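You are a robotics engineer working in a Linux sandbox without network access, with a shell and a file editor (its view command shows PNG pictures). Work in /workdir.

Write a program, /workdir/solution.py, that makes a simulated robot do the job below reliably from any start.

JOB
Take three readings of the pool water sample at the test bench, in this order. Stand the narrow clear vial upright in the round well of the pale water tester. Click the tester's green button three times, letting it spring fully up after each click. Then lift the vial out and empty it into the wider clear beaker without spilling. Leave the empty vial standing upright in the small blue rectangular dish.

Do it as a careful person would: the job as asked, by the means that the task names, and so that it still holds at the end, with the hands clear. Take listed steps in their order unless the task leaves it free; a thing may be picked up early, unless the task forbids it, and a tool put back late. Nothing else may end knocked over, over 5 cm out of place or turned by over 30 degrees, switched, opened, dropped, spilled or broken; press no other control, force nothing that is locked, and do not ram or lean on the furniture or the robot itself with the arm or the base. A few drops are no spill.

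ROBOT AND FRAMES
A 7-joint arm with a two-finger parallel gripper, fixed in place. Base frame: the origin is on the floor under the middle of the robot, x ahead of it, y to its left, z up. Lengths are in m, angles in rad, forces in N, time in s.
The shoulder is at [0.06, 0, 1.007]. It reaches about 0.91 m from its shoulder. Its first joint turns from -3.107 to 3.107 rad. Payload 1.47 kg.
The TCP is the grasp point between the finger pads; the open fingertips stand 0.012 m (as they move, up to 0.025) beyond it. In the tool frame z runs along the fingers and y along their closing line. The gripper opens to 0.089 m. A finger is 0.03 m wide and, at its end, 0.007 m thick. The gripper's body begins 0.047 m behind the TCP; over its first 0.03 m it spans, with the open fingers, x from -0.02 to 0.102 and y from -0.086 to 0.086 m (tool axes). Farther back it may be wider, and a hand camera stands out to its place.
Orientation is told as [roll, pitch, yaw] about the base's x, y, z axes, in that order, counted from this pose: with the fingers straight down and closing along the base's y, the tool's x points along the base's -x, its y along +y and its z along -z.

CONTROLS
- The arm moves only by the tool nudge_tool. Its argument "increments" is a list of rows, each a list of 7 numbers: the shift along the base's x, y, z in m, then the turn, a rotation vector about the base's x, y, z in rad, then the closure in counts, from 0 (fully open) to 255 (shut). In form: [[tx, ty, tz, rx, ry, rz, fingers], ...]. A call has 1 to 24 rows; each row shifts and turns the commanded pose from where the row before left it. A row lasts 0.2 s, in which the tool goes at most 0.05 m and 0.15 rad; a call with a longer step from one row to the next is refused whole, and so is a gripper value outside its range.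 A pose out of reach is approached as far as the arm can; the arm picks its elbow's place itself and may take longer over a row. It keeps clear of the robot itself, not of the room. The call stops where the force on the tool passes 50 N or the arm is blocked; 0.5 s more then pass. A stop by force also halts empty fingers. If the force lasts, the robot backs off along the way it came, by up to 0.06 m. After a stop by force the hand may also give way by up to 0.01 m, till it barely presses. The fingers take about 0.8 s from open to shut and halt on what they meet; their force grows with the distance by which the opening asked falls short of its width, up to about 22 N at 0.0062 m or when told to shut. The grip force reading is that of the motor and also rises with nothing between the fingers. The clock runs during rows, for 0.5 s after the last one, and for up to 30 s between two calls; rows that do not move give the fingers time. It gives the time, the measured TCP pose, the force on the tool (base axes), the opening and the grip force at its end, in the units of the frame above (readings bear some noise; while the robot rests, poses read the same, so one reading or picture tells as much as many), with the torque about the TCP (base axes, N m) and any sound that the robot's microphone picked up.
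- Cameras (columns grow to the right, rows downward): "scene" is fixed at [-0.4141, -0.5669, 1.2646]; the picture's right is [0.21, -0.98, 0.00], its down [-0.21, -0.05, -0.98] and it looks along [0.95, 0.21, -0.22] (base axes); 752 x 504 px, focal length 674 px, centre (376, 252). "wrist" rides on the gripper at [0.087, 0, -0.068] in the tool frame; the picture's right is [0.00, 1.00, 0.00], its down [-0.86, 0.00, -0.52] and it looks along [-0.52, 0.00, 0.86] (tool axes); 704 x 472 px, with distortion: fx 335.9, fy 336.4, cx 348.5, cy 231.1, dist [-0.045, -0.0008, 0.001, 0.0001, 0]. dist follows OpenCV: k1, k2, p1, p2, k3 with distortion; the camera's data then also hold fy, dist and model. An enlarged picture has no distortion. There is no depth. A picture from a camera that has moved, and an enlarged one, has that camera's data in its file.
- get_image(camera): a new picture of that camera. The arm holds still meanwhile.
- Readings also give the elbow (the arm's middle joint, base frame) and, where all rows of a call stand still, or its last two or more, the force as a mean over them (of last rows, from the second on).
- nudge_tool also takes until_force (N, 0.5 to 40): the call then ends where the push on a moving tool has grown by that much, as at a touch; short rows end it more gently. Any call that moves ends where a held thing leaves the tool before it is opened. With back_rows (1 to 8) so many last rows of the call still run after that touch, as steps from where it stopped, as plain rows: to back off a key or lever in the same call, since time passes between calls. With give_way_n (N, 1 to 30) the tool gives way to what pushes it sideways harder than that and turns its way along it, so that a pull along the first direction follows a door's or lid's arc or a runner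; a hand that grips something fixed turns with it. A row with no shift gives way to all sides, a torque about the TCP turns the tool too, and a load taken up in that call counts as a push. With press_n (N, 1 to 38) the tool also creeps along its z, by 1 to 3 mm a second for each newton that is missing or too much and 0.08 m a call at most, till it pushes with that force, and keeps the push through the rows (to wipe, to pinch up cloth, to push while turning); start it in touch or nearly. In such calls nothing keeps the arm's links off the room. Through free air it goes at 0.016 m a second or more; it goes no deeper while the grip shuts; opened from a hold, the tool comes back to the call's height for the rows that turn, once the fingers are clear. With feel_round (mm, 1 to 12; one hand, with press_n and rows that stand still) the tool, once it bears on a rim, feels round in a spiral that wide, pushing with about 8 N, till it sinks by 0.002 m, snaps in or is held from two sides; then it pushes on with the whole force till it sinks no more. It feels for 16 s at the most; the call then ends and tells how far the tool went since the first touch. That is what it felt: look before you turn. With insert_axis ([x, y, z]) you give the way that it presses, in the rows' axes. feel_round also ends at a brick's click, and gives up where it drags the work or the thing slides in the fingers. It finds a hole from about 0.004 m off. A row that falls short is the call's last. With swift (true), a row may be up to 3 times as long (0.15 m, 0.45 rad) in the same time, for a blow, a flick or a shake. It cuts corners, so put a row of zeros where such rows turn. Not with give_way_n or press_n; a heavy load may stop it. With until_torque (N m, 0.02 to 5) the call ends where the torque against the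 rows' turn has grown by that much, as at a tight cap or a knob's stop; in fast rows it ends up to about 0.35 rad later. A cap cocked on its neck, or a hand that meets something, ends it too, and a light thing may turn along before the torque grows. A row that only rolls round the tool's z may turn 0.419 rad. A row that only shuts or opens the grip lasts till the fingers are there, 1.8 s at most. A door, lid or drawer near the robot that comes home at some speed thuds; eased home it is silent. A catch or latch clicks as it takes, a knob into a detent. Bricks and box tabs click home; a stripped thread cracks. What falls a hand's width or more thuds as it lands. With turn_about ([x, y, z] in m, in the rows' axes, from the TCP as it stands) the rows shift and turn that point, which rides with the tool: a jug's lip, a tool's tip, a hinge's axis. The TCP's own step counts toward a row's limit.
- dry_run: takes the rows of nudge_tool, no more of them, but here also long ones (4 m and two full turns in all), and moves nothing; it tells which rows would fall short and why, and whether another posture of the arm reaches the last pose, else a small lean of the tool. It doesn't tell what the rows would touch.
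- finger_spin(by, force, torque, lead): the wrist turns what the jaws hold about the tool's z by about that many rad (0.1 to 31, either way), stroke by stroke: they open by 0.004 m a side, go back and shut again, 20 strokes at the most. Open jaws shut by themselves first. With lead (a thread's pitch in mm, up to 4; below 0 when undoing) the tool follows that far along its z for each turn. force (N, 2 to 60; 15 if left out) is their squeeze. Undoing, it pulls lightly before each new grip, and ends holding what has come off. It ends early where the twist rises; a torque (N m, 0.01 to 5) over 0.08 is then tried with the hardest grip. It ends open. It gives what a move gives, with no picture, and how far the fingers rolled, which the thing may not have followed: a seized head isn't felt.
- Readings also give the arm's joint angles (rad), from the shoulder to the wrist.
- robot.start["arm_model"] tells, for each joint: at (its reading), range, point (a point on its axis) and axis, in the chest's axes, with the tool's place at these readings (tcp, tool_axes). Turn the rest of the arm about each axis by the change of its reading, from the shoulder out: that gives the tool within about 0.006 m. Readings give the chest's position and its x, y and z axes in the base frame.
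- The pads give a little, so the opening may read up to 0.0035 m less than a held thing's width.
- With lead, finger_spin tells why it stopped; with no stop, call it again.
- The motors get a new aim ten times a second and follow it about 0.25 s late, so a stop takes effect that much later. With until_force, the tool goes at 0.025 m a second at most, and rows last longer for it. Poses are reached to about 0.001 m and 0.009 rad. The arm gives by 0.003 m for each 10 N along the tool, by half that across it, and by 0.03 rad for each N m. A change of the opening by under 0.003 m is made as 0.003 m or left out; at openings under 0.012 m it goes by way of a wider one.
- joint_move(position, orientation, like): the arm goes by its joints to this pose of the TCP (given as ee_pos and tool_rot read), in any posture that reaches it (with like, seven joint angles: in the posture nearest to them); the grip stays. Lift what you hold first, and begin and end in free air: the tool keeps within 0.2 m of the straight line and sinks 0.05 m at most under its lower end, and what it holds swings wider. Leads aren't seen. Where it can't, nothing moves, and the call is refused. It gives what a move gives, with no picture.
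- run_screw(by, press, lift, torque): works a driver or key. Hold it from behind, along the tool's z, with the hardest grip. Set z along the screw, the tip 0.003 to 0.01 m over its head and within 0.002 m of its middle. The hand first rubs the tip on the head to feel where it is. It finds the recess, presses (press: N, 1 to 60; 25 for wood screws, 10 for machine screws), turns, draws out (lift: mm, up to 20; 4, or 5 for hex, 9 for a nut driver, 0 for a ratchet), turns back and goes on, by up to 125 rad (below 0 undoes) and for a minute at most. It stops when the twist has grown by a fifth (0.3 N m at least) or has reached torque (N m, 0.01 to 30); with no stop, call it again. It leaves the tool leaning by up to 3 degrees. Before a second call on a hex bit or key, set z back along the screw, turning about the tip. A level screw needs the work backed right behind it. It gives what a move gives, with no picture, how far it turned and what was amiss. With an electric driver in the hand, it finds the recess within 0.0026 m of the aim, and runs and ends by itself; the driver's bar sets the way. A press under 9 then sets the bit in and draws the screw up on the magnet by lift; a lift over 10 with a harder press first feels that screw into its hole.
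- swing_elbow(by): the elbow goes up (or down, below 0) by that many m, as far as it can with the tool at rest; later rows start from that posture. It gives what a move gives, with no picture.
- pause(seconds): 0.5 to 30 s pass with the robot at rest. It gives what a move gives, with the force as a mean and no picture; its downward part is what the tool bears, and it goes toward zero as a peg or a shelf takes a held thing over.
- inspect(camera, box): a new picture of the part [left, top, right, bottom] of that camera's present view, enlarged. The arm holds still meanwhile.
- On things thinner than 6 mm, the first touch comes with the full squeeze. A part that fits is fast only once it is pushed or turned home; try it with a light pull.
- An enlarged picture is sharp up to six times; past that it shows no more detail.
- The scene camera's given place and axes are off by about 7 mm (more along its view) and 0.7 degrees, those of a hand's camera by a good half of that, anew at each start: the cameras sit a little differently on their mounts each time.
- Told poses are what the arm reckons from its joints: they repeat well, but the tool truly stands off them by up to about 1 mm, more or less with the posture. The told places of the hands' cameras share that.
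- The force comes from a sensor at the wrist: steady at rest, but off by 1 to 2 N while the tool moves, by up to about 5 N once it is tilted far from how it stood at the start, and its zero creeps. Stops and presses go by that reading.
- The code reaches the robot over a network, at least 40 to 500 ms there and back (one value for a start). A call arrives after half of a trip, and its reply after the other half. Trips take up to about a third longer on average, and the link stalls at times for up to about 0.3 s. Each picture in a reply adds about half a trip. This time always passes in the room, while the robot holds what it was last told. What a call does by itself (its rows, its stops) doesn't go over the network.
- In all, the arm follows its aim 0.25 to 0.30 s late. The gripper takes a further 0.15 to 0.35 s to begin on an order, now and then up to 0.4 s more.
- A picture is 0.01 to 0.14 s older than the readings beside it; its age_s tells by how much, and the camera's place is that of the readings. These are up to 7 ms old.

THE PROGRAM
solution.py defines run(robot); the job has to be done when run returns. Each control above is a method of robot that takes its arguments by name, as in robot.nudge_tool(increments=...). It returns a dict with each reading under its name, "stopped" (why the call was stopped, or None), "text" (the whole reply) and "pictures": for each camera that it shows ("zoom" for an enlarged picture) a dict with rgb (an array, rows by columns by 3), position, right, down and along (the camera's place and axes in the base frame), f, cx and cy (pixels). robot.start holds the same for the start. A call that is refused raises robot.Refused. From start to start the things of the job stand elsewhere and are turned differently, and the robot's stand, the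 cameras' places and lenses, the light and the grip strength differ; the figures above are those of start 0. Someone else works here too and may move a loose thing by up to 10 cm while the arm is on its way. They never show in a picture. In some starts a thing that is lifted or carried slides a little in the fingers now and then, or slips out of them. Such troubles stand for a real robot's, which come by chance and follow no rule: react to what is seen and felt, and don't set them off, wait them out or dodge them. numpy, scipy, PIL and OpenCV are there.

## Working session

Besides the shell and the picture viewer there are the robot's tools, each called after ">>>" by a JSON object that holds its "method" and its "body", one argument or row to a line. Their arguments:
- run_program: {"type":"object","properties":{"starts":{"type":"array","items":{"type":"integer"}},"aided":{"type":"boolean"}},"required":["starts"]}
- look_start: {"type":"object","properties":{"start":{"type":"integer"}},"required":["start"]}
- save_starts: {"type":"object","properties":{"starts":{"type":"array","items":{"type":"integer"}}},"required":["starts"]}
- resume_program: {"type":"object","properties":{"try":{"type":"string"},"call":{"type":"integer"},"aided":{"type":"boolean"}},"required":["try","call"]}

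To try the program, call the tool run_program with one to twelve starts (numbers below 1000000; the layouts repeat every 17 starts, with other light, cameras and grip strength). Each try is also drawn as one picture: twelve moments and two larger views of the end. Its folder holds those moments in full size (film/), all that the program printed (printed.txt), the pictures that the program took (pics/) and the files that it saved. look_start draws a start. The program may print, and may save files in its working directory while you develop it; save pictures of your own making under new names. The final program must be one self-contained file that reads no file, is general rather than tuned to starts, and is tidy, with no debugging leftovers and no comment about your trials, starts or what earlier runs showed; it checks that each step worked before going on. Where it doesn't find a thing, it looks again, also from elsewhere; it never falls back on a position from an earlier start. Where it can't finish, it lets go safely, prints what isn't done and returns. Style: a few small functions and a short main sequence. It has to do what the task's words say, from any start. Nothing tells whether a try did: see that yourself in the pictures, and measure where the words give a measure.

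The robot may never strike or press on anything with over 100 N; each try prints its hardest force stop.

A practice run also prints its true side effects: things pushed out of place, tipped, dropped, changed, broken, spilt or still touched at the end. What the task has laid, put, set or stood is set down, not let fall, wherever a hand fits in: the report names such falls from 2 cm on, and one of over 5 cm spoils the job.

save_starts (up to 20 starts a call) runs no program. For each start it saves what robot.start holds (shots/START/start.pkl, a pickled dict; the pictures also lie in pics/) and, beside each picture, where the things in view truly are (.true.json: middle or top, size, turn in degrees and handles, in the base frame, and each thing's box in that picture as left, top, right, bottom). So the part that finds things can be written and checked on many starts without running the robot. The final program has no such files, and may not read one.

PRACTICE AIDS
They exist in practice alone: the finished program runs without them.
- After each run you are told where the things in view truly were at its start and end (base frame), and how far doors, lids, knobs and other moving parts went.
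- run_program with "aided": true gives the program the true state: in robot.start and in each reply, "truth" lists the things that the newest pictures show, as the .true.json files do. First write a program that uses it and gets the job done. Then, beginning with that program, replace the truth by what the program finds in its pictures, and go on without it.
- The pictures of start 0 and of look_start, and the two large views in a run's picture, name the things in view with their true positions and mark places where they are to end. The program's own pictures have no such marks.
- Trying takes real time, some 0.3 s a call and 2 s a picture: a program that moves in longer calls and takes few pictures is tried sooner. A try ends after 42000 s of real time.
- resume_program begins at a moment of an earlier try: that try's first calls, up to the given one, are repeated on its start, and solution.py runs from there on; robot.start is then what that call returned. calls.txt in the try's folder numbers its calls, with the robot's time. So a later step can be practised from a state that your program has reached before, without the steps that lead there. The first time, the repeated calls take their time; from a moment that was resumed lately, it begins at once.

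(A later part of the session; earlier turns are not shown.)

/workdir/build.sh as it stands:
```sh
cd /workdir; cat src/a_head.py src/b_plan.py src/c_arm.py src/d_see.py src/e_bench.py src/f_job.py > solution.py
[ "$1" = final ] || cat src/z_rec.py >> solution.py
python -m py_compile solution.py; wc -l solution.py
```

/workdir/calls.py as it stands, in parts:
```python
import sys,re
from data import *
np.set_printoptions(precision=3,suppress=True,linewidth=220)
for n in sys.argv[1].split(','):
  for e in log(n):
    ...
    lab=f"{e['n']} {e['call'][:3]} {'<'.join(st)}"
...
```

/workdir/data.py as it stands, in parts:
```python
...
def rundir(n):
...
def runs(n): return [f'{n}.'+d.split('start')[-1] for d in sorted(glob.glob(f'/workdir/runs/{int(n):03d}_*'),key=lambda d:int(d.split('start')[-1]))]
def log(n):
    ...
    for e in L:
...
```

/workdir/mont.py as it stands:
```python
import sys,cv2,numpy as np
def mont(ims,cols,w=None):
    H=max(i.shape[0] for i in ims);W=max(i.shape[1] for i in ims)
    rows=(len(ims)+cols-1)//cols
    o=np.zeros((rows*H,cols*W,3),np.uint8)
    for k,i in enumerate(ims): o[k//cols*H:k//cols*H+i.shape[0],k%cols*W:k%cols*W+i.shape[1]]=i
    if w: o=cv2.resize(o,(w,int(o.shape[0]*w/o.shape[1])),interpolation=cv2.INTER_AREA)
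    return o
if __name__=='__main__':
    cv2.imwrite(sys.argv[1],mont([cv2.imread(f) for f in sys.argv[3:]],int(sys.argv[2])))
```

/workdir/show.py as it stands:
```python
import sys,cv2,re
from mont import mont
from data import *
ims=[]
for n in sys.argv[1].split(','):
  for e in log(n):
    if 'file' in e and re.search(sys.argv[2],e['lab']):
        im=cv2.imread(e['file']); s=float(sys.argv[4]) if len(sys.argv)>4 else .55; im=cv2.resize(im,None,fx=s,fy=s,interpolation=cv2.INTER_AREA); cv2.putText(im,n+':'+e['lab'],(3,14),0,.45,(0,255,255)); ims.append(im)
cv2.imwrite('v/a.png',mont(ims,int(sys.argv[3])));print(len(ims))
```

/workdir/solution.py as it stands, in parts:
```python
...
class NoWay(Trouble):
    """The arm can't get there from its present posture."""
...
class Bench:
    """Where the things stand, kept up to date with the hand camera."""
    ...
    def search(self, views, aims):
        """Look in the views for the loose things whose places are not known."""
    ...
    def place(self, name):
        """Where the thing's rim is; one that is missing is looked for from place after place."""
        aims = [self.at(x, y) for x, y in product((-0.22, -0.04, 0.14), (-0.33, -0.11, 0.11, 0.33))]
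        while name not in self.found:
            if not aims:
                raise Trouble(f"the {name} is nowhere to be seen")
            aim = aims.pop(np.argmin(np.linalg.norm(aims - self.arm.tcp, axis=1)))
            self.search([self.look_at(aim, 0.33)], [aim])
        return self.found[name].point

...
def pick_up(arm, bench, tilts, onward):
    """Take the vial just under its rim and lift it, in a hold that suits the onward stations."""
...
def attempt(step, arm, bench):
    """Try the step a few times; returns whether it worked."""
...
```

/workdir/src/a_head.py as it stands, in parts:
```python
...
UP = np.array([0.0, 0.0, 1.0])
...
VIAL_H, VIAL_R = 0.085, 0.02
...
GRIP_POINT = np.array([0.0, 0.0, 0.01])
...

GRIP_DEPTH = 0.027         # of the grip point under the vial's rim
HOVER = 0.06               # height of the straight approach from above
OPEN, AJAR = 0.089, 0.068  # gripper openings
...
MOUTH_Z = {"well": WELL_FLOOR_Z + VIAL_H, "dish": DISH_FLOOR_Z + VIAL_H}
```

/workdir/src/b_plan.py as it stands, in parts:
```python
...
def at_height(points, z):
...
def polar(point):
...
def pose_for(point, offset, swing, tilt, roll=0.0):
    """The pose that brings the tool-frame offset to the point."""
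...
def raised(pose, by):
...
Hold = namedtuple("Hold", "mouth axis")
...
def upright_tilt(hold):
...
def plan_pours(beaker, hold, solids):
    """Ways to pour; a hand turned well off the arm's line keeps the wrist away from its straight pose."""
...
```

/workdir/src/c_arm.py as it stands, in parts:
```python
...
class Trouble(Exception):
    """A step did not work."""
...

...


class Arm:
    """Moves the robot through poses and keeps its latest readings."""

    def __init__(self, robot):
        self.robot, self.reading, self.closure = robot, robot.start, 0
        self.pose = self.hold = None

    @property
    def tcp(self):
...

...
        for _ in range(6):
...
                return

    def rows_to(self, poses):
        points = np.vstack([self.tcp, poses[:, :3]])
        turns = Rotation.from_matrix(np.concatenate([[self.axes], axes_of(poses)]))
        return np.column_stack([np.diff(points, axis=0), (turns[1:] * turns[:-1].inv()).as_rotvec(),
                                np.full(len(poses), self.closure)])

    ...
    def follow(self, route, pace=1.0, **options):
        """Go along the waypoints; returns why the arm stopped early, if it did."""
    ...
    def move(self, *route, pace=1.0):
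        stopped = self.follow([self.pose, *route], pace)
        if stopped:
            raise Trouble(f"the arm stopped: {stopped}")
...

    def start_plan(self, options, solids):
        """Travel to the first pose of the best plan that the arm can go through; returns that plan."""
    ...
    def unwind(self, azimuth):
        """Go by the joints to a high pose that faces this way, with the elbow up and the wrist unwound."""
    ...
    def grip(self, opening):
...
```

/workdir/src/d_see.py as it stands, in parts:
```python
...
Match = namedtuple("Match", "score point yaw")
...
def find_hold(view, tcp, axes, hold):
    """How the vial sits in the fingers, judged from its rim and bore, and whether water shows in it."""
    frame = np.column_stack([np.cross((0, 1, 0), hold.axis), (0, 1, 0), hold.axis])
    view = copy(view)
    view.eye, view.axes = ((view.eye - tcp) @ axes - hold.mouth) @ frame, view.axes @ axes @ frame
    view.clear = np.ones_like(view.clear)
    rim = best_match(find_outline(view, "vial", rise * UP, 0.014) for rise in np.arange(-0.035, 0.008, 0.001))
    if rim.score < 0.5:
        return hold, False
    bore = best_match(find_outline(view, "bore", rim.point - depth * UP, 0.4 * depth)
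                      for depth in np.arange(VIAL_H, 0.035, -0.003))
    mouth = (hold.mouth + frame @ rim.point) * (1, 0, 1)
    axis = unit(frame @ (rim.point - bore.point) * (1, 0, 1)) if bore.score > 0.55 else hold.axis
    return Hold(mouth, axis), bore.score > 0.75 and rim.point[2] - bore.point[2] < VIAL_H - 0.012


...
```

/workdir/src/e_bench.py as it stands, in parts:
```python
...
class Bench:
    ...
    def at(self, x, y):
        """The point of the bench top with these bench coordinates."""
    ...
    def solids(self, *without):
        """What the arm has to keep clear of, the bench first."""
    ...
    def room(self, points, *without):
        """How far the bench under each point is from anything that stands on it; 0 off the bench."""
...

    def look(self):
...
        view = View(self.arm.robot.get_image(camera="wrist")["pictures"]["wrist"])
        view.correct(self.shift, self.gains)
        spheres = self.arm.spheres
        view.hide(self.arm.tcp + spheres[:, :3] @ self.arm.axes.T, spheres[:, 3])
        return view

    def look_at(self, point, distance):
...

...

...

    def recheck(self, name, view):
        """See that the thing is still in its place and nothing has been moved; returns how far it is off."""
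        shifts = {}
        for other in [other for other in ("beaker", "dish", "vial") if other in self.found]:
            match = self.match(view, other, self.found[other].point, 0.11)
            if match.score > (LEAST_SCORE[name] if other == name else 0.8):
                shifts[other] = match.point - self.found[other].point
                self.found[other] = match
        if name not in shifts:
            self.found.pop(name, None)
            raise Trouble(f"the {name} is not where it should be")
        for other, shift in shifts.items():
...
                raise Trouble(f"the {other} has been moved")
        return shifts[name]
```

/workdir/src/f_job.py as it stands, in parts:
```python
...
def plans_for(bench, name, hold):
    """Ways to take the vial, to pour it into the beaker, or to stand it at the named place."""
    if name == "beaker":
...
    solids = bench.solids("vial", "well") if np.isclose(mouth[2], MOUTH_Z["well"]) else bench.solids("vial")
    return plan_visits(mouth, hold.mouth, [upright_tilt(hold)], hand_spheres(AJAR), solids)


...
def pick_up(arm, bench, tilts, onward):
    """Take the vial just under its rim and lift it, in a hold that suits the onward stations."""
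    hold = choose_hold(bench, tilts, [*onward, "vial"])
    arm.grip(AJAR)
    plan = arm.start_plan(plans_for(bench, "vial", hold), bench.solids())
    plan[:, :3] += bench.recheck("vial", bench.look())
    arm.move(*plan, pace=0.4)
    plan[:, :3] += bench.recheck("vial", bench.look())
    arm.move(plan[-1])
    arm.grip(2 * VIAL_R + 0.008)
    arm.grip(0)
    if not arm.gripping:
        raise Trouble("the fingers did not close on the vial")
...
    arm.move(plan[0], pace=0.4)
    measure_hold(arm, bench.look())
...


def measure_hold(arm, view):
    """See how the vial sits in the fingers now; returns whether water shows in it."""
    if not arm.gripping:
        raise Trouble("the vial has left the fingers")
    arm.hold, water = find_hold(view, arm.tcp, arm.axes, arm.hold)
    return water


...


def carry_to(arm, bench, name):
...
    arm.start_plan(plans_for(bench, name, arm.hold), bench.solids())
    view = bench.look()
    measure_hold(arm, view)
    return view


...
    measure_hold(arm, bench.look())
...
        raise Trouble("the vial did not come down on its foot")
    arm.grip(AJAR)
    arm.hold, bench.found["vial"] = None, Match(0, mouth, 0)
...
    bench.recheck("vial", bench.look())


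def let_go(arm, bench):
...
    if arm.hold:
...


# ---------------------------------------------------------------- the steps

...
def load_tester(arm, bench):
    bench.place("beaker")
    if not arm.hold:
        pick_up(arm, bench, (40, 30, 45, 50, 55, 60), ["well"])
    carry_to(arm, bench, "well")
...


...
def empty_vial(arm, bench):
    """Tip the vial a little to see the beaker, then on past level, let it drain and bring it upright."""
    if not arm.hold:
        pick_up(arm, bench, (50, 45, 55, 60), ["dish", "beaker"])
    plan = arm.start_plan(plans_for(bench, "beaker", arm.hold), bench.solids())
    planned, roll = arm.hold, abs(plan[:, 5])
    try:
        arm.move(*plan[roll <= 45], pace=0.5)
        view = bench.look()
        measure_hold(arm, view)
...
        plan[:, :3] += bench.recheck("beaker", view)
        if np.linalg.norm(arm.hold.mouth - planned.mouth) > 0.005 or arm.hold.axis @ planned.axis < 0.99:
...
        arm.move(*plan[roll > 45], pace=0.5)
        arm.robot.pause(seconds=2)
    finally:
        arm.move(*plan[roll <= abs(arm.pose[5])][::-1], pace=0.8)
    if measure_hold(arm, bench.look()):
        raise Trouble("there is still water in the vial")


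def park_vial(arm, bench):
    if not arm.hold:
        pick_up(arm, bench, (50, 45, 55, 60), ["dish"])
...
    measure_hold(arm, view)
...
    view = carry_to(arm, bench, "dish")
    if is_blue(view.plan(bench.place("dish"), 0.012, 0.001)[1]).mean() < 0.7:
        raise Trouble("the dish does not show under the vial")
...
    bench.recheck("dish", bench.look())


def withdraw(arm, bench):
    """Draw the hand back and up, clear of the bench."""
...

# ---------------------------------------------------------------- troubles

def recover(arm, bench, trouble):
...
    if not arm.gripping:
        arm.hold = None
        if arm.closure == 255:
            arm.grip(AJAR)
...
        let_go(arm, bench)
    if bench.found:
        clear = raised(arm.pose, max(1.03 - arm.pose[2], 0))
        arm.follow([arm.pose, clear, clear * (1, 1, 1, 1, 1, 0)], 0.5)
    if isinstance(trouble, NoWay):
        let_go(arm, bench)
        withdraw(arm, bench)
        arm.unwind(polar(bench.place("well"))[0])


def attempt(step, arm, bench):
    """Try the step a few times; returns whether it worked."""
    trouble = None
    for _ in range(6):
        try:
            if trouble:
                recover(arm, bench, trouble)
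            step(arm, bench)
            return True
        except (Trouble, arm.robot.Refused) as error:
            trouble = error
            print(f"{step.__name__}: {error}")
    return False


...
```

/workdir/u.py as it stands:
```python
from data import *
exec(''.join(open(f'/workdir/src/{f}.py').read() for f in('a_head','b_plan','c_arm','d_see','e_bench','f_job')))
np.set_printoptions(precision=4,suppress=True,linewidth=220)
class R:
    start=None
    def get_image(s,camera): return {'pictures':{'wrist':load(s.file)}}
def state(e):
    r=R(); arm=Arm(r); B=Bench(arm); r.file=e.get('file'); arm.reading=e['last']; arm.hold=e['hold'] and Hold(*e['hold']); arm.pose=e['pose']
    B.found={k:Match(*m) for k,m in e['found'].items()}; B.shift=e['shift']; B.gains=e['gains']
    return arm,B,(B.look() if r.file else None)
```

```bash
cd /workdir && python - <<'E'
def sub(p,*pairs):
    s=open(p).read()
    for a,b in pairs:
        assert s.count(a)==1,(p,a,s.count(a)); s=s.replace(a,b)
    open(p,'w').write(s)
sub('src/a_head.py',("GRIP_DEPTH = 0.023 ","GRIP_DEPTH = 0.027 "))
sub('src/d_see.py',("np.arange(-0.024, 0.008, 0.001)","np.arange(-0.035, 0.008, 0.001)"))
sub('src/c_arm.py',('''    def rows_to(self''','''    def settle(self):
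        """Wait until the hand has come to rest."""
        for _ in range(6):
            before = self.tcp
            self.reading = self.robot.pause(seconds=0.5)
            if np.linalg.norm(self.tcp - before) < 0.001:
                return

    def rows_to(self'''),
('''            raise Trouble(f"the arm stopped: {stopped}")
''','''            raise Trouble(f"the arm stopped: {stopped}")
        if np.linalg.norm(self.tcp - self.pose[:3]) > 0.002:
            self.settle()
'''))
sub('src/e_bench.py',('''    def look(self):
''','''    def look(self):
        self.arm.settle()
'''),('''    def recheck(self''','''    def mouth_at(self, name):
        """Where the vial's mouth is when it stands at the named place."""
        place = self.place(name)
        return at_height(place, MOUTH_Z.get(name, place[2]))

    def nearest_stand(self):
        """The mouth's place if the vial is stood where it last stood, in the well or on clear bench."""
        grid = product(np.arange(-0.24, 0.13, 0.04), np.arange(-0.4, 0.41, 0.04))
        spots = np.array([self.at(x, y) + VIAL_H * UP for x, y in grid])
        clear = (self.room(spots) > 0.07) & (abs(polar(spots)[1] - 0.63) < 0.18)
        if "dish" in self.found:
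            clear &= np.linalg.norm(spots - self.mouth_at("dish"), axis=1) > 0.09
        return min([self.mouth_at("stand"), self.mouth_at("well"), *spots[clear]],
                   key=lambda spot: np.linalg.norm((spot - self.arm.tcp)[:2]))

    def recheck(self'''),
("if np.linalg.norm(shift) > 0.01:","if np.linalg.norm(shift) > 0.012:"))
s=open('src/f_job.py').read()
a=s.index('def measure_hold'); b=s.index('# ---------------------------------------------------------------- the steps')
s=s[:a]+'''def measure_hold(arm, view):
    """See how the vial sits in the fingers now; returns whether water shows in it."""
    if not arm.gripping:
        raise Trouble("the vial has left the fingers")
    arm.hold, water = find_hold(view, arm.tcp, arm.axes, arm.hold)
    return water


def require_firm_hold(arm):
    if (arm.hold.mouth - GRIP_POINT) @ arm.hold.axis < GRIP_DEPTH - 0.008:
        raise Slid("the vial has slid down in the fingers")


def carry_to(arm, bench, name):
    """Bring the vial upright over the named place; returns the view from there."""
    arm.start_plan(plans_for(bench, name, arm.hold), bench.solids())
    view = bench.look()
    measure_hold(arm, view)
    return view


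def set_down(arm, bench, name):
    """Lower the vial on the place under it until it is felt to stand, let go, and see it stand there."""
    mouth = bench.mouth_at(name)
    pose = pose_for(mouth, arm.hold.mouth, arm.pose[3], upright_tilt(arm.hold))
    arm.move(raised(pose, min(arm.pose[2] - pose[2], 0.045)), pace=0.4)
    touched = arm.follow([arm.pose, raised(pose, -0.008)], 0.15, until_force=4)
    measure_hold(arm, bench.look())
    if not touched or (arm.tcp + arm.axes @ arm.hold.mouth)[2] > mouth[2] + 0.005:
        raise Trouble("the vial did not come down on its foot")
    arm.grip(AJAR)
    arm.hold, bench.found["vial"] = None, Match(0, mouth, 0)
    arm.move(raised(pose, HOVER), pace=0.4)
    bench.recheck("vial", bench.look())


def let_go(arm, bench):
    """Stand a held vial at the nearest safe place."""
    if arm.hold:
        bench.found["stand"] = Match(0, bench.nearest_stand(), 0)
        if np.linalg.norm((bench.place("stand") - arm.tcp)[:2]) > 0.02:
            carry_to(arm, bench, "stand")
        set_down(arm, bench, "stand")


'''+s[b:]
a=s.index('def let_go',s.index('- troubles')); b=s.index('def attempt')
s=s[:a]+'''def recover(arm, bench, trouble):
    """Get the hand free and upright above the things, ready for a new try."""
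    if not arm.gripping:
        arm.hold = None
        if arm.closure == 255:
            arm.grip(AJAR)
    if isinstance(trouble, Slid):
        let_go(arm, bench)
    if bench.found:
        clear = raised(arm.pose, max(1.03 - arm.pose[2], 0))
        arm.follow([arm.pose, clear, clear * (1, 1, 1, 1, 1, 0)], 0.5)
    if isinstance(trouble, NoWay):
        let_go(arm, bench)
        withdraw(arm, bench)
        arm.unwind(polar(bench.place("well"))[0])


'''+s[b:]
open('src/f_job.py','w').write(s)
sub('src/f_job.py',('''    place = bench.place(name)
    if name == "beaker":
        return plan_pours(place, hold, bench.solids("vial", "beaker"))
    mouth = at_height(place, MOUTH_Z.get(name, place[2]))
''','''    if name == "beaker":
        return plan_pours(bench.place(name), hold, bench.solids("vial", "beaker"))
    mouth = bench.mouth_at(name)
'''),
('''    arm.hold = hold
    del bench.found["vial"]
    arm.move(plan[0], pace=0.4)
    measure_hold(arm, bench.look())
''','''    arm.hold, bench.found["stand"] = hold, bench.found.pop("vial")
    arm.move(plan[0], pace=0.4)
    measure_hold(arm, bench.look())
    require_firm_hold(arm)
'''),
('''    plan, _ = carry_to(arm, bench, "well")
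    set_down(arm, bench, plan)''','''    carry_to(arm, bench, "well")
    set_down(arm, bench, "well")'''),
('''        measure_hold(arm, view)
        plan[:, :3]''','''        measure_hold(arm, view)
        require_firm_hold(arm)
        plan[:, :3]'''),
('raise Trouble("the vial has slid in the fingers")','raise Trouble("the vial has shifted in the fingers")'),
('''    bench.recheck("dish", bench.look_at(bench.place("dish"), 0.27))
    plan, view = carry_to(arm, bench, "dish")''','''    require_firm_hold(arm)
    view = bench.look_at(bench.place("dish"), 0.27)
    measure_hold(arm, view)
    bench.recheck("dish", view)
    view = carry_to(arm, bench, "dish")'''),
('''    set_down(arm, bench, plan)
    bench.recheck("dish"''','''    set_down(arm, bench, "dish")
    bench.recheck("dish"'''))
sub('src/c_arm.py',('''class Arm:''','''class Slid(Trouble):
    """The vial hangs too low in the fingers to be carried on."""


class Arm:'''))
E
cat > ed.py <<'E'
def sub(p,*pairs):
    p='/workdir/src/'+p+'.py'; s=open(p).read()
    for a,b in pairs:
        assert s.count(a)==1,(p,a,s.count(a)); s=s.replace(a,b)
    open(p,'w').write(s)
def cut(p,a,b,new):
    p='/workdir/src/'+p+'.py'; s=open(p).read(); i=s.index(a); j=s.index(b,i+1) if b else len(s)
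    open(p,'w').write(s[:i]+new+s[j:])
E
sh build.sh; python t12.py
```

```text
937 solution.py
0 45 50 [(4, 24, 12), (13, 24, -12), (13, 24, -12), (8, 20, 8), (8, 20, 49)] beaker room 0.009
1 40 50 [(12, 25, 0), (13, 25, 0), (13, 25, 0), (13, 25, 44), (11, 25, 0)] beaker room 0.011
2 40 50 [(4, 18, 76), (13, 25, 0), (13, 25, 0), (14, 25, 44), (6, 19, 61)] beaker room 0.011
3 40 55 [(13, 25, 0), (13, 25, 0), (13, 25, 0), (7, 21, -7), (9, 25, 0)] beaker room 0.010
4 40 50 [(6, 20, 49), (13, 25, 0), (13, 25, 0), (12, 20, 44), (4, 18, 61)] beaker room 0.011
5 40 50 [(5, 25, 0), (13, 25, 0), (13, 25, 0), (14, 25, 44), (7, 25, 0)] beaker room 0.011
6 45 50 [(7, 21, 36), (5, 25, 0), (7, 25, 0), (8, 24, 32), (13, 25, 0)] beaker room 0.009
7 40 45 [(9, 25, 0), (13, 23, -12), (13, 23, -12), (14, 25, 43), (10, 21, 37)] beaker room 0.011
8 40 55 [(13, 25, 0), (13, 25, 0), (13, 25, 0), (12, 21, 44), (13, 25, 0)] beaker room 0.010
9 40 50 [(6, 20, 49), (11, 24, 12), (11, 24, 12), (14, 25, 42), (11, 25, 0)] beaker room 0.011
10 40 50 [(8, 25, 0), (13, 24, 12), (12, 24, 12), (11, 25, 44), (7, 25, 0)] beaker room 0.011
11 40 50 [(13, 25, 0), (13, 25, 0), (13, 25, 0), (14, 24, 44), (6, 19, -61)] beaker room 0.011
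12 40 50 [(11, 25, 0), (13, 24, 0), (13, 24, 0), (6, 13, -8), (11, 25, 0)] beaker room 0.009
13 40 55 [(10, 25, 0), (13, 25, 0), (13, 25, 0), (7, 19, -32), (9, 25, 0)] beaker room 0.010
14 40 50 [(13, 25, 0), (13, 25, 0), (13, 25, 0), (12, 25, 44), (13, 25, 0)] beaker room 0.011
15 30 50 [(13, 25, 0), (13, 24, -12), (13, 24, -12), (14, 25, 43), (4, 18, 76)] beaker room 0.011
16 40 50 [(13, 25, 0), (9, 24, -12), (11, 24, -12), (12, 25, 44), (13, 25, 0)] beaker room 0.011
```

>>> {"method": "run_program", "body": {
  "starts": [124,129,130,131,132,133,134,135]
}}

```text
start 124: the program ran to its end; ended at 221 s after 116 calls; force stops 0; side effects: none; picture: runs/010_start124/film.png
truly, at the start (base frame, m): sample vial middle [0.289, 0.79, 0.923], turned -11.0 degrees; water tester's well top [0.336, 0.576, 0.895], turned -45.0 degrees; test button middle [0.258, 0.498, 0.925], slid to -0.0 (shut 0.0, open 0.004); pool sample beaker middle [0.415, 0.646, 0.925], turned -34.0 degrees; reagent dish middle [0.622, 0.615, 0.885], turned -37.0 degrees
truly, at the end (base frame, m): sample vial middle [0.624, 0.614, 0.927], turned -26.0 degrees; water tester's well top [0.336, 0.576, 0.895], turned -45.0 degrees; test button middle [0.258, 0.498, 0.925], slid to -0.0 (shut 0.0, open 0.004); pool sample beaker middle [0.415, 0.646, 0.925], turned -34.0 degrees; reagent dish middle [0.622, 0.615, 0.885], turned -37.0 degrees; pH reducer bottle middle [0.651, 0.535, 1.47], turned -24.0 degrees; pH reducer bottle middle [0.564, 0.625, 1.47], turned -45.0 degrees
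truly, parts that move: test button slides from 0 (shut) to 4 (open) mm: -0 at the start, -0 to 4 on the way, -0 at the end; unions drawer slides from 0 (shut) to 121 (open) mm: 0 at the start, 0 to 0 on the way, 0 at the end; caps drawer slides from 0 (shut) to 121 (open) mm: 0 at the start, 0 to 0 on the way, 0 at the end; corks drawer slides from 0 (shut) to 121 (open) mm: 0 at the start, 0 to 0 on the way, 0 at the end; can press lever turns from 0 (shut) to 80 (open) degrees: -0 at the start, -0 to -0 on the way, -0 at the end; pins drawer slides from 0 (shut) to 121 (open) mm: 0 at the start, 0 to 0 on the way, 0 at the end
116 Done.

start 129: the program ran to its end; ended at 214 s after 116 calls; force stops 0; side effects: none; picture: runs/010_start129/film.png
truly, at the start (base frame, m): sample vial middle [0.728, 0.363, 0.923], turned -92.0 degrees; water tester's well top [0.689, 0.152, 0.895], turned -45.0 degrees; test button middle [0.612, 0.074, 0.925], slid to -0.0 (shut 0.0, open 0.004); pool sample beaker middle [0.516, 0.474, 0.925], turned 90.0 degrees; reagent dish middle [0.887, 0.061, 0.885], turned 153.0 degrees; can press lever middle [0.311, 0.537, 1.072], turned to -0.0 degrees (shut 0.0, open 80.0); corks drawer middle [0.606, 0.521, 1.264], slid to 0.0 (shut 0.0, open 0.121); keys drawer middle [0.606, 0.521, 1.364], slid to 0.0 (shut 0.0, open 0.121); unions drawer middle [0.719, 0.408, 1.264], slid to 0.0 (shut 0.0, open 0.121)
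truly, at the end (base frame, m): sample vial middle [0.887, 0.062, 0.927], turned -115.0 degrees; water tester's well top [0.689, 0.152, 0.895], turned -45.0 degrees; test button middle [0.612, 0.074, 0.925], slid to -0.0 (shut 0.0, open 0.004); pool sample beaker middle [0.516, 0.474, 0.925], turned 90.0 degrees; reagent dish middle [0.887, 0.061, 0.885], turned 153.0 degrees; unions drawer middle [0.719, 0.408, 1.264], slid to 0.0 (shut 0.0, open 0.121)
truly, parts that move: test button slides from 0 (shut) to 4 (open) mm: -0 at the start, -0 to 4 on the way, -0 at the end; can press lever turns from 0 (shut) to 80 (open) degrees: -0 at the start, -0 to -0 on the way, -0 at the end; corks drawer slides from 0 (shut) to 121 (open) mm: 0 at the start, 0 to 0 on the way, 0 at the end; keys drawer slides from 0 (shut) to 121 (open) mm: 0 at the start, 0 to 0 on the way, 0 at the end; unions drawer slides from 0 (shut) to 121 (open) mm: 0 at the start, 0 to 0 on the way, 0 at the end; reagent drawer slides from 0 (shut) to 361 (open) mm: 0 at the start, 0 to 0 on the way, 0 at the end; caps drawer slides from 0 (shut) to 121 (open) mm: 0 at the start, 0 to 0 on the way, 0 at the end; pins drawer slides from 0 (shut) to 121 (open) mm: 0 at the start, 0 to 0 on the way, 0 at the end
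116 Done.

start 130: the program ran to its end; ended at 205 s after 114 calls; force stops 0; side effects: none; picture: runs/010_start130/film.png
truly, at the start (base frame, m): sample vial middle [0.56, 0.347, 0.923], turned 110.0 degrees; water tester's well top [0.595, 0.12, 0.895], turned -90.0 degrees; test button middle [0.485, 0.12, 0.925], slid to -0.0 (shut 0.0, open 0.004); pool sample beaker middle [0.718, 0.225, 0.925], turned 1.0 degrees; reagent dish middle [0.411, 0.125, 0.885], turned -130.0 degrees
truly, at the end (base frame, m): sample vial middle [0.412, 0.123, 0.927], turned 32.0 degrees; water tester's well top [0.595, 0.12, 0.895], turned -90.0 degrees; test button middle [0.485, 0.12, 0.925], slid to -0.0 (shut 0.0, open 0.004); pool sample beaker middle [0.718, 0.225, 0.925], turned 1.0 degrees; reagent dish middle [0.411, 0.125, 0.885], turned -130.0 degrees; unions drawer middle [0.797, 0.28, 1.264], slid to 0.0 (shut 0.0, open 0.121); caps drawer middle [0.797, 0.28, 1.364], slid to 0.0 (shut 0.0, open 0.121); corks drawer middle [0.797, 0.44, 1.264], slid to 0.0 (shut 0.0, open 0.121); pH reducer bottle middle [0.791, -0.007, 1.47], turned -90.0 degrees
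truly, parts that move: test button slides from 0 (shut) to 4 (open) mm: -0 at the start, -0 to 4 on the way, -0 at the end; unions drawer slides from 0 (shut) to 121 (open) mm: 0 at the start, 0 to 0 on the way, 0 at the end; caps drawer slides from 0 (shut) to 121 (open) mm: 0 at the start, 0 to 0 on the way, 0 at the end; reagent drawer slides from 0 (shut) to 361 (open) mm: 0 at the start, 0 to 0 on the way, 0 at the end; corks drawer slides from 0 (shut) to 121 (open) mm: 0 at the start, 0 to 0 on the way, 0 at the end; keys drawer slides from 0 (shut) to 121 (open) mm: 0 at the start, 0 to 0 on the way, 0 at the end; can press lever turns from 0 (shut) to 80 (open) degrees: -0 at the start, -0 to -0 on the way, -0 at the end
114 Done.

start 131: the program ran to its end; ended at 204 s after 114 calls; force stops 0; side effects: none; picture: runs/010_start131/film.png
truly, at the start (base frame, m): sample vial middle [0.164, 0.747, 0.923], turned 8.0 degrees; water tester's well top [0.336, 0.647, 0.895], turned -45.0 degrees; test button middle [0.258, 0.569, 0.925], slid to -0.0 (shut 0.0, open 0.004); pool sample beaker middle [0.192, 0.865, 0.925], turned 8.0 degrees; reagent dish middle [0.404, 0.697, 0.885], turned 173.0 degrees
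truly, at the end (base frame, m): sample vial middle [0.403, 0.697, 0.927], turned -22.0 degrees; water tester's well top [0.336, 0.647, 0.895], turned -45.0 degrees; test button middle [0.258, 0.569, 0.925], slid to -0.0 (shut 0.0, open 0.004); pool sample beaker middle [0.192, 0.865, 0.925], turned 8.0 degrees; reagent dish middle [0.404, 0.697, 0.885], turned 173.0 degrees
truly, parts that move: test button slides from 0 (shut) to 4 (open) mm: -0 at the start, -0 to 4 on the way, -0 at the end; reagent drawer slides from 0 (shut) to 361 (open) mm: 0 at the start, 0 to 0 on the way, 0 at the end; unions drawer slides from 0 (shut) to 121 (open) mm: 0 at the start, 0 to 0 on the way, 0 at the end; caps drawer slides from 0 (shut) to 121 (open) mm: 0 at the start, 0 to 0 on the way, 0 at the end; corks drawer slides from 0 (shut) to 121 (open) mm: 0 at the start, 0 to 0 on the way, 0 at the end; keys drawer slides from 0 (shut) to 121 (open) mm: 0 at the start, 0 to 0 on the way, 0 at the end; can press lever turns from 0 (shut) to 80 (open) degrees: -0 at the start, -0 to -0 on the way, -0 at the end
114 Done.

start 132: the program ran to its end; ended at 206 s after 114 calls; force stops 0; side effects: none; picture: runs/010_start132/film.png
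truly, at the start (base frame, m): sample vial middle [0.667, -0.354, 0.923], turned -135.0 degrees; water tester's well top [0.364, -0.548, 0.895], turned -135.0 degrees; test button middle [0.287, -0.47, 0.925], slid to -0.0 (shut 0.0, open 0.004); pool sample beaker middle [0.579, -0.629, 0.925], turned 98.0 degrees; reagent dish middle [0.085, -0.816, 0.885], turned -124.0 degrees; can press lever middle [0.749, -0.169, 1.072], turned to -0.0 degrees (shut 0.0, open 80.0)
truly, at the end (base frame, m): sample vial middle [0.085, -0.815, 0.927], turned 166.0 degrees; water tester's well top [0.364, -0.548, 0.895], turned -135.0 degrees; test button middle [0.287, -0.47, 0.925], slid to -0.0 (shut 0.0, open 0.004); pool sample beaker middle [0.579, -0.629, 0.925], turned 98.0 degrees; reagent dish middle [0.085, -0.816, 0.885], turned -124.0 degrees
truly, parts that move: test button slides from 0 (shut) to 4 (open) mm: -0 at the start, -0 to 4 on the way, -0 at the end; can press lever turns from 0 (shut) to 80 (open) degrees: -0 at the start, -0 to -0 on the way, -0 at the end; pins drawer slides from 0 (shut) to 121 (open) mm: 0 at the start, 0 to 0 on the way, 0 at the end; wicks drawer slides from 0 (shut) to 121 (open) mm: 0 at the start, 0 to 0 on the way, 0 at the end; charger switch turns from 0 (shut) to 36 (open) degrees: -0 at the start, -0 to -0 on the way, -0 at the end
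114 Done.

start 133: the program ran to its end; ended at 189 s after 115 calls; force stops 0; side effects: none; picture: runs/010_start133/film.png
truly, at the start (base frame, m): sample vial middle [0.163, 0.553, 0.923], turned 179.0 degrees; water tester's well top [0.477, 0.435, 0.895], turned -45.0 degrees; test button middle [0.4, 0.357, 0.925], slid to -0.0 (shut 0.0, open 0.004); pool sample beaker middle [0.39, 0.691, 0.925], turned 144.0 degrees; reagent dish middle [0.557, 0.291, 0.885], turned 37.0 degrees
truly, at the end (base frame, m): sample vial middle [0.558, 0.292, 0.927], turned 130.0 degrees; water tester's well top [0.477, 0.435, 0.895], turned -45.0 degrees; test button middle [0.4, 0.357, 0.925], slid to -0.0 (shut 0.0, open 0.004); pool sample beaker middle [0.39, 0.691, 0.925], turned 144.0 degrees; reagent dish middle [0.557, 0.291, 0.885], turned 37.0 degrees; golf trolley battery middle [0.724, 0.172, 0.945], turned -45.0 degrees
truly, parts that move: test button slides from 0 (shut) to 4 (open) mm: -0 at the start, -0 to 4 on the way, -0 at the end; unions drawer slides from 0 (shut) to 121 (open) mm: 0 at the start, 0 to 0 on the way, 0 at the end; caps drawer slides from 0 (shut) to 121 (open) mm: 0 at the start, 0 to 0 on the way, 0 at the end; corks drawer slides from 0 (shut) to 121 (open) mm: 0 at the start, 0 to 0 on the way, 0 at the end; keys drawer slides from 0 (shut) to 121 (open) mm: 0 at the start, 0 to 0 on the way, 0 at the end; pins drawer slides from 0 (shut) to 121 (open) mm: 0 at the start, 0 to 0 on the way, 0 at the end; can press lever turns from 0 (shut) to 80 (open) degrees: -0 at the start, -0 to -0 on the way, -0 at the end; bulbs drawer slides from 0 (shut) to 121 (open) mm: 0 at the start, 0 to 0 on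 the way, 0 at the end
115 Done.

start 134: the program ran to its end; ended at 243 s after 131 calls; force stops 0; side effects: none; picture: runs/010_start134/film.png
truly, at the start (base frame, m): sample vial middle [0.426, 0.256, 0.923], turned 36.0 degrees; water tester's well top [0.595, 0.32, 0.895], turned -90.0 degrees; test button middle [0.485, 0.32, 0.925], slid to -0.0 (shut 0.0, open 0.004); pool sample beaker middle [0.357, 0.53, 0.925], turned 148.0 degrees; reagent dish middle [0.316, 0.182, 0.885], turned -116.0 degrees
truly, at the end (base frame, m): sample vial middle [0.315, 0.182, 0.927], turned 111.0 degrees; water tester's well top [0.595, 0.32, 0.895], turned -90.0 degrees; test button middle [0.485, 0.32, 0.925], slid to -0.0 (shut 0.0, open 0.004); pool sample beaker middle [0.357, 0.53, 0.925], turned 148.0 degrees; reagent dish middle [0.316, 0.182, 0.885], turned -116.0 degrees; golf trolley battery middle [0.519, -0.04, 0.945], turned -90.0 degrees; unions drawer middle [0.797, 0.48, 1.264], slid to 0.0 (shut 0.0, open 0.121)
truly, parts that move: test button slides from 0 (shut) to 4 (open) mm: -0 at the start, -0 to 4 on the way, -0 at the end; unions drawer slides from 0 (shut) to 121 (open) mm: 0 at the start, 0 to 0 on the way, 0 at the end; socket switch turns from -7 (shut) to 7 (open) degrees: -7 at the start, -7 to -7 on the way, -7 at the end; caps drawer slides from 0 (shut) to 121 (open) mm: 0 at the start, 0 to 0 on the way, 0 at the end; can press lever turns from 0 (shut) to 80 (open) degrees: -0 at the start, -0 to -0 on the way, -0 at the end
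37 load_tester: the arm stopped: stopped in row 8: the held thing left the tool; the commande
131 Done.

start 135: the program ran to its end; ended at 223 s after 114 calls; force stops 0; side effects: none; picture: runs/010_start135/film.png
truly, at the start (base frame, m): sample vial middle [0.143, 0.546, 0.923], turned 59.0 degrees; water tester's well top [0.336, 0.718, 0.895], turned -45.0 degrees; test button middle [0.258, 0.64, 0.925], slid to -0.0 (shut 0.0, open 0.004); pool sample beaker middle [0.089, 0.782, 0.925], turned 15.0 degrees; reagent dish middle [0.261, 0.484, 0.885], turned -123.0 degrees
truly, at the end (base frame, m): sample vial middle [0.261, 0.484, 0.927], turned 33.0 degrees; water tester's well top [0.336, 0.718, 0.895], turned -45.0 degrees; test button middle [0.258, 0.64, 0.925], slid to -0.0 (shut 0.0, open 0.004); pool sample beaker middle [0.089, 0.782, 0.925], turned 15.0 degrees; reagent dish middle [0.261, 0.484, 0.885], turned -123.0 degrees; golf trolley battery middle [0.558, 0.431, 0.945], turned -45.0 degrees
truly, parts that move: test button slides from 0 (shut) to 4 (open) mm: -0 at the start, -0 to 4 on the way, -0 at the end; reagent drawer slides from 0 (shut) to 361 (open) mm: 0 at the start, 0 to 0 on the way, 0 at the end; unions drawer slides from 0 (shut) to 121 (open) mm: 0 at the start, 0 to 0 on the way, 0 at the end; caps drawer slides from 0 (shut) to 121 (open) mm: 0 at the start, 0 to 0 on the way, 0 at the end; corks drawer slides from 0 (shut) to 121 (open) mm: 0 at the start, 0 to 0 on the way, 0 at the end; keys drawer slides from 0 (shut) to 121 (open) mm: 0 at the start, 0 to 0 on the way, 0 at the end; hooks drawer slides from 0 (shut) to 121 (open) mm: 0 at the start, 0 to 0 on the way, 0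 at the end; can press lever turns from 0 (shut) to 80 (open) degrees: -0 at the start, -0 to -0 on the way, -0 at the end
114 Done.
```

```bash
cd /workdir && cat > holds.py <<'E'
from u import *
import sys
for k in sys.argv[1].split(','):
  for n in (runs(k) if '.' not in k else [k]):
    last=None; o=[]
    for e in log(n):
        h=e.get('hold')
        if h and (last is None or not np.array_equal(h[0],last)):
            d=h[0]-GRIP_POINT; o.append(('|' if last is None else '')+'%d:%.0f/%.0f'%(e['n'],d@h[1]*1e3,upright_tilt(Hold(*h))))
        last=h and h[0]
    print(n,*o)
E
python holds.py 7,8,10; python calls.py 10.134 '.' 34 46; python show.py 10.134 '^(3[0-9]|4[0-9]) get' 4 .5
```

```text
7.102
7.105 |28:23/40 30:22/40 33:22/40 |65:23/55 67:22/55 71:23/55 78:23/55 84:22/55
7.109 |28:23/40 30:24/40 33:23/41 |65:23/45 67:22/46 71:23/45 78:23/45 84:23/46
8.119 |29:23/45 31:23/45 34:22/45 |66:23/50 68:23/50 72:23/50 79:23/50 85:23/50
8.120 |29:23/40 31:23/40 34:23/40 |66:23/50 68:21/50 72:22/50 79:23/50 86:22/50 97:22/50
8.121 |29:23/40 31:22/39 34:22/39 |66:23/50 68:24/50 72:24/50 79:25/50 86:24/47
8.123 |29:23/40 31:23/40 34:23/40 |66:23/60 68:22/59 72:20/58 79:21/58 90:20/58
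8.124 |29:23/40 31:22/41 34:21/40 |66:23/50 68:-1/50
8.125 |29:23/45 31:24/45 34:24/45 |66:23/50 68:23/50 72:23/50 79:23/50 85:24/50
8.127 |29:23/40 31:22/40 34:22/40 |66:23/60 68:23/63 72:24/57 79:23/57 86:23/61
8.128 |29:23/40 31:24/39 34:24/40 |66:23/50 68:24/50 72:24/49 79:24/50 85:24/50
10.124 |37:27/40 40:26/40 44:26/40 48:25/41 |79:27/50 83:26/49 89:26/49 97:27/49 101:26/49 105:26/49 109:26/49
10.129 |37:27/40 40:27/40 44:27/41 49:27/41 |80:27/50 83:27/50 88:27/50 96:28/50 101:28/50 105:28/50 109:28/50
10.130 |37:27/40 40:28/41 44:28/41 48:28/41 |79:27/50 82:28/50 87:28/50 95:29/50 99:29/50 103:28/51 107:28/51
10.131 |37:27/40 40:28/41 44:27/41 48:27/41 |79:27/50 82:28/50 87:27/50 95:28/50 99:27/50 103:28/50 107:27/50
10.132 |37:27/40 40:26/40 44:27/41 48:27/41 |79:27/55 82:27/55 87:26/54 95:27/54 99:27/55 103:27/55 107:27/55
10.133 |37:27/40 40:28/40 44:27/40 48:28/40 |79:27/50 83:26/50 88:27/49 96:27/50 100:27/50 104:26/50 108:27/50
10.134 |37:27/30 |54:27/40 57:29/40 61:29/41 65:28/41 |96:27/50 99:29/50 104:27/49 112:29/49 116:29/49 120:29/43 124:29/42
10.135 |37:27/40 40:28/40 44:28/41 48:28/41 |79:27/50 82:28/50 87:28/50 95:28/50 99:29/50 103:29/50 107:29/51
34 nud pick_up<load_tester 53.0 [0.421 0.252 0.946] F [-0.5, 0.0, -0.2] o 0.068 q [ 0.7 -0.3 -0.1  2.7 -0.1  0.3  0. ]  
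35 nud grip<pick_up<load_tester 55.0 [0.421 0.253 0.946] F [-0.3, -0.1, 0.0] o 0.048 q [ 0.7 -0.3 -0.1  2.7 -0.1  0.3  0. ]  
36 nud grip<pick_up<load_tester 57.0 [0.421 0.253 0.946] F [0.0, -0.3, -0.1] o 0.0385 q [ 0.7 -0.3 -0.1  2.7 -0.1  0.3  0. ]  
37 nud pick_up<load_tester 59.2 [0.42  0.252 1.007] F [-0.2, 0.0, -0.2] o 0.0268 q [ 0.7 -0.5 -0.1  2.6 -0.   0.5  0. ]  stopped in row 8: the held thing left the tool; the commande
38 nud grip<recover<_run_code 61.6 [0.42  0.252 1.007] F [-0.4, 0.0, -0.3] o 0.068 q [ 0.7 -0.5 -0.1  2.6 -0.   0.5  0. ]  
39 nud recover<_run_code<_run_module_as_main 63.3 [0.421 0.253 1.03 ] F [-0.5, -0.1, 0.1] o 0.068 q [ 0.7 -0.5 -0.1  2.5 -0.   0.6  0. ]  
40 dry start_plan<look_at<place every row is in reach
41 nud start_plan<look_at<place 66.0 [0.306 0.164 1.109] F [-0.3, 0.5, -0.3] o 0.068 q [ 0.6 -1.  -0.   2.5 -0.   1.2  0. ]  
42 pau look<look_at<place 67.3 [0.306 0.164 1.109] F [-0.1, 0.3, -0.3] o 0.068 q [ 0.6 -1.  -0.   2.5 -0.   1.2  0. ]  
43 get look_at<place<mouth_at 
44 dry start_plan<pick_up<load_tester every row is in reach
45 nud start_plan<pick_up<load_tester 70.8 [0.425 0.257 1.006] F [-0.1, 0.1, -0.2] o 0.068 q [ 0.4 -0.5  0.2  2.7 -0.2  0.3  0.4]  
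46 pau look<pick_up<load_tester 72.1 [0.425 0.257 1.006] F [0.1, 0.3, -0.1] o 0.068 q [ 0.4 -0.5  0.2  2.7 -0.2  0.3  0.4]  
4
```

View /workdir/v/a.png

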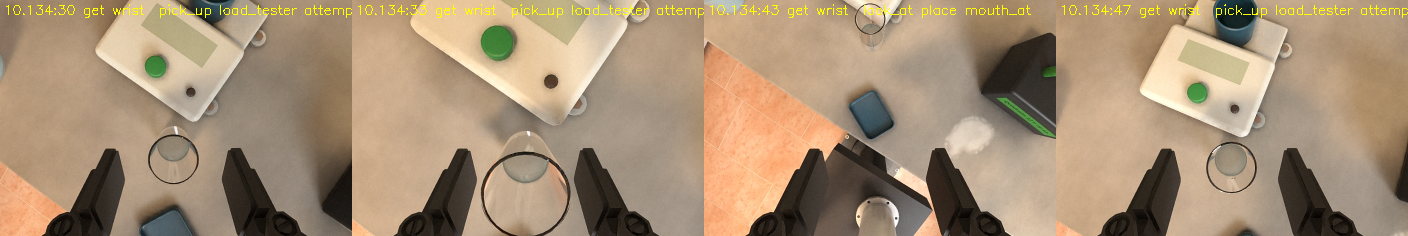

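```bash
cd /workdir && python - <<'E'
from ed import *
sub('e_bench',('''        while name not in self.found:
''','''        if name not in self.found:
            self.search([self.look()], [self.arm.tcp])
        while name not in self.found:
'''))
E
cat > mkresume.py <<'E'
import sys,pickle,os
from data import *
os.system('sh build.sh final')
n,call,pre,steps=sys.argv[1],int(sys.argv[2]),sys.argv[3],sys.argv[4]
L=log(n); e=L[call]; cl=[x for x in L[:call] if x['call']=='nudge_tool'][-1]['kw']['increments'][-1][6]
st=pickle.dumps({k:e[k] for k in('found','hold','pose','shift','gains')})
open('solution.py','a').write(f'''

def run(robot):
    import pickle
    e=pickle.loads({st!r}); arm=Arm(robot); bench=Bench(arm); arm.closure={int(cl)}
    arm.hold=e['hold'] and Hold(*e['hold']); arm.pose=e['pose']; bench.found={{k:Match(*m) for k,m in e['found'].items()}}; bench.shift=e['shift']; bench.gains=e['gains']
    first=[1]
    def pre(arm,bench):
        if first:
            first.pop(); {pre}
    for s in [pre,{steps}]:
        if not attempt(s,arm,bench): break
'''+open('src/z_rec.py').read())
E
python mkresume.py 8.124 66 'bench.found["stand"]=Match(0,bench.mouth_at("well"),0); measure_hold(arm,bench.look()); require_firm_hold(arm)' 'empty_vial,park_vial,withdraw'
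```

```text
914 solution.py
```

>>> {"method": "resume_program", "body": {
  "try": "008_start124",
  "call": 66
}}

```text
start 124: the program ran to its end; ended at 234 s after 57 calls; force stops 0; side effects: none; picture: runs/011_start124/film.png
truly, at the start (base frame, m): sample vial middle [0.289, 0.79, 0.923], turned -11.0 degrees; water tester's well top [0.336, 0.576, 0.895], turned -45.0 degrees; test button middle [0.258, 0.498, 0.925], slid to -0.0 (shut 0.0, open 0.004); pool sample beaker middle [0.415, 0.646, 0.925], turned -34.0 degrees; reagent dish middle [0.622, 0.615, 0.885], turned -37.0 degrees
truly, at the end (base frame, m): sample vial middle [0.623, 0.616, 0.927], turned -26.0 degrees; water tester's well top [0.336, 0.576, 0.895], turned -45.0 degrees; test button middle [0.258, 0.498, 0.925], slid to -0.0 (shut 0.0, open 0.004); pool sample beaker middle [0.415, 0.646, 0.925], turned -34.0 degrees; reagent dish middle [0.622, 0.615, 0.885], turned -37.0 degrees; pH reducer bottle middle [0.651, 0.535, 1.47], turned -24.0 degrees; pH reducer bottle middle [0.564, 0.625, 1.47], turned -45.0 degrees
truly, parts that move: test button slides from 0 (shut) to 4 (open) mm: -0 at the start, -0 to 4 on the way, -0 at the end; unions drawer slides from 0 (shut) to 121 (open) mm: 0 at the start, 0 to 0 on the way, 0 at the end; caps drawer slides from 0 (shut) to 121 (open) mm: 0 at the start, 0 to 0 on the way, 0 at the end; corks drawer slides from 0 (shut) to 121 (open) mm: 0 at the start, 0 to 0 on the way, 0 at the end; can press lever turns from 0 (shut) to 80 (open) degrees: -0 at the start, -0 to -0 on the way, -0 at the end; pins drawer slides from 0 (shut) to 121 (open) mm: 0 at the start, 0 to 0 on the way, 0 at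 the end
2 pre: the vial has slid down in the fingers
```

```bash
cd /workdir && cat > src/y_stress.py <<'E'


_rng = np.random.default_rng()
_done = set()
def _displace(bench, name):
    m = bench.found[name]
    for _ in range(200):
        a = _rng.uniform(0, 6.28); p = m.point + _rng.uniform(.02, .1) * np.array([np.cos(a), np.sin(a), 0])
        if bench.room(p[None], name)[0] > .05 and .33 < polar(p)[1] < .86: break
    bench.found[name] = m._replace(point=p); print('displace', name, ((p - m.point) * 1e3).round())
def _once(k):
    if k in _done: return False
    _done.add(k); return True
_load, _empty, _park, _firm = load_tester, empty_vial, park_vial, require_firm_hold
_k = _rng.integers(1, 5); _n = [0]; _w = _rng.integers(0, 3)
def load_tester(arm, bench):
    if _once('v'): _displace(bench, 'vial')
    _load(arm, bench)
def empty_vial(arm, bench):
    if not arm.hold: pick_up(arm, bench, (50, 45, 55, 60), ["dish", "beaker"])
    if _once('b'): _displace(bench, 'beaker')
    _empty(arm, bench)
def park_vial(arm, bench):
    if _w == 0 and _once('n'): raise NoWay('forced no way')
    if _once('d'): _displace(bench, 'dish')
    _park(arm, bench)
def require_firm_hold(arm):
    _n[0] += 1
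    if _n[0] == _k: raise Slid('forced slid %d' % _k)
    _firm(arm)
E
sh build.sh final; cat src/y_stress.py src/z_rec.py >> solution.py
```

```text
914 solution.py
```

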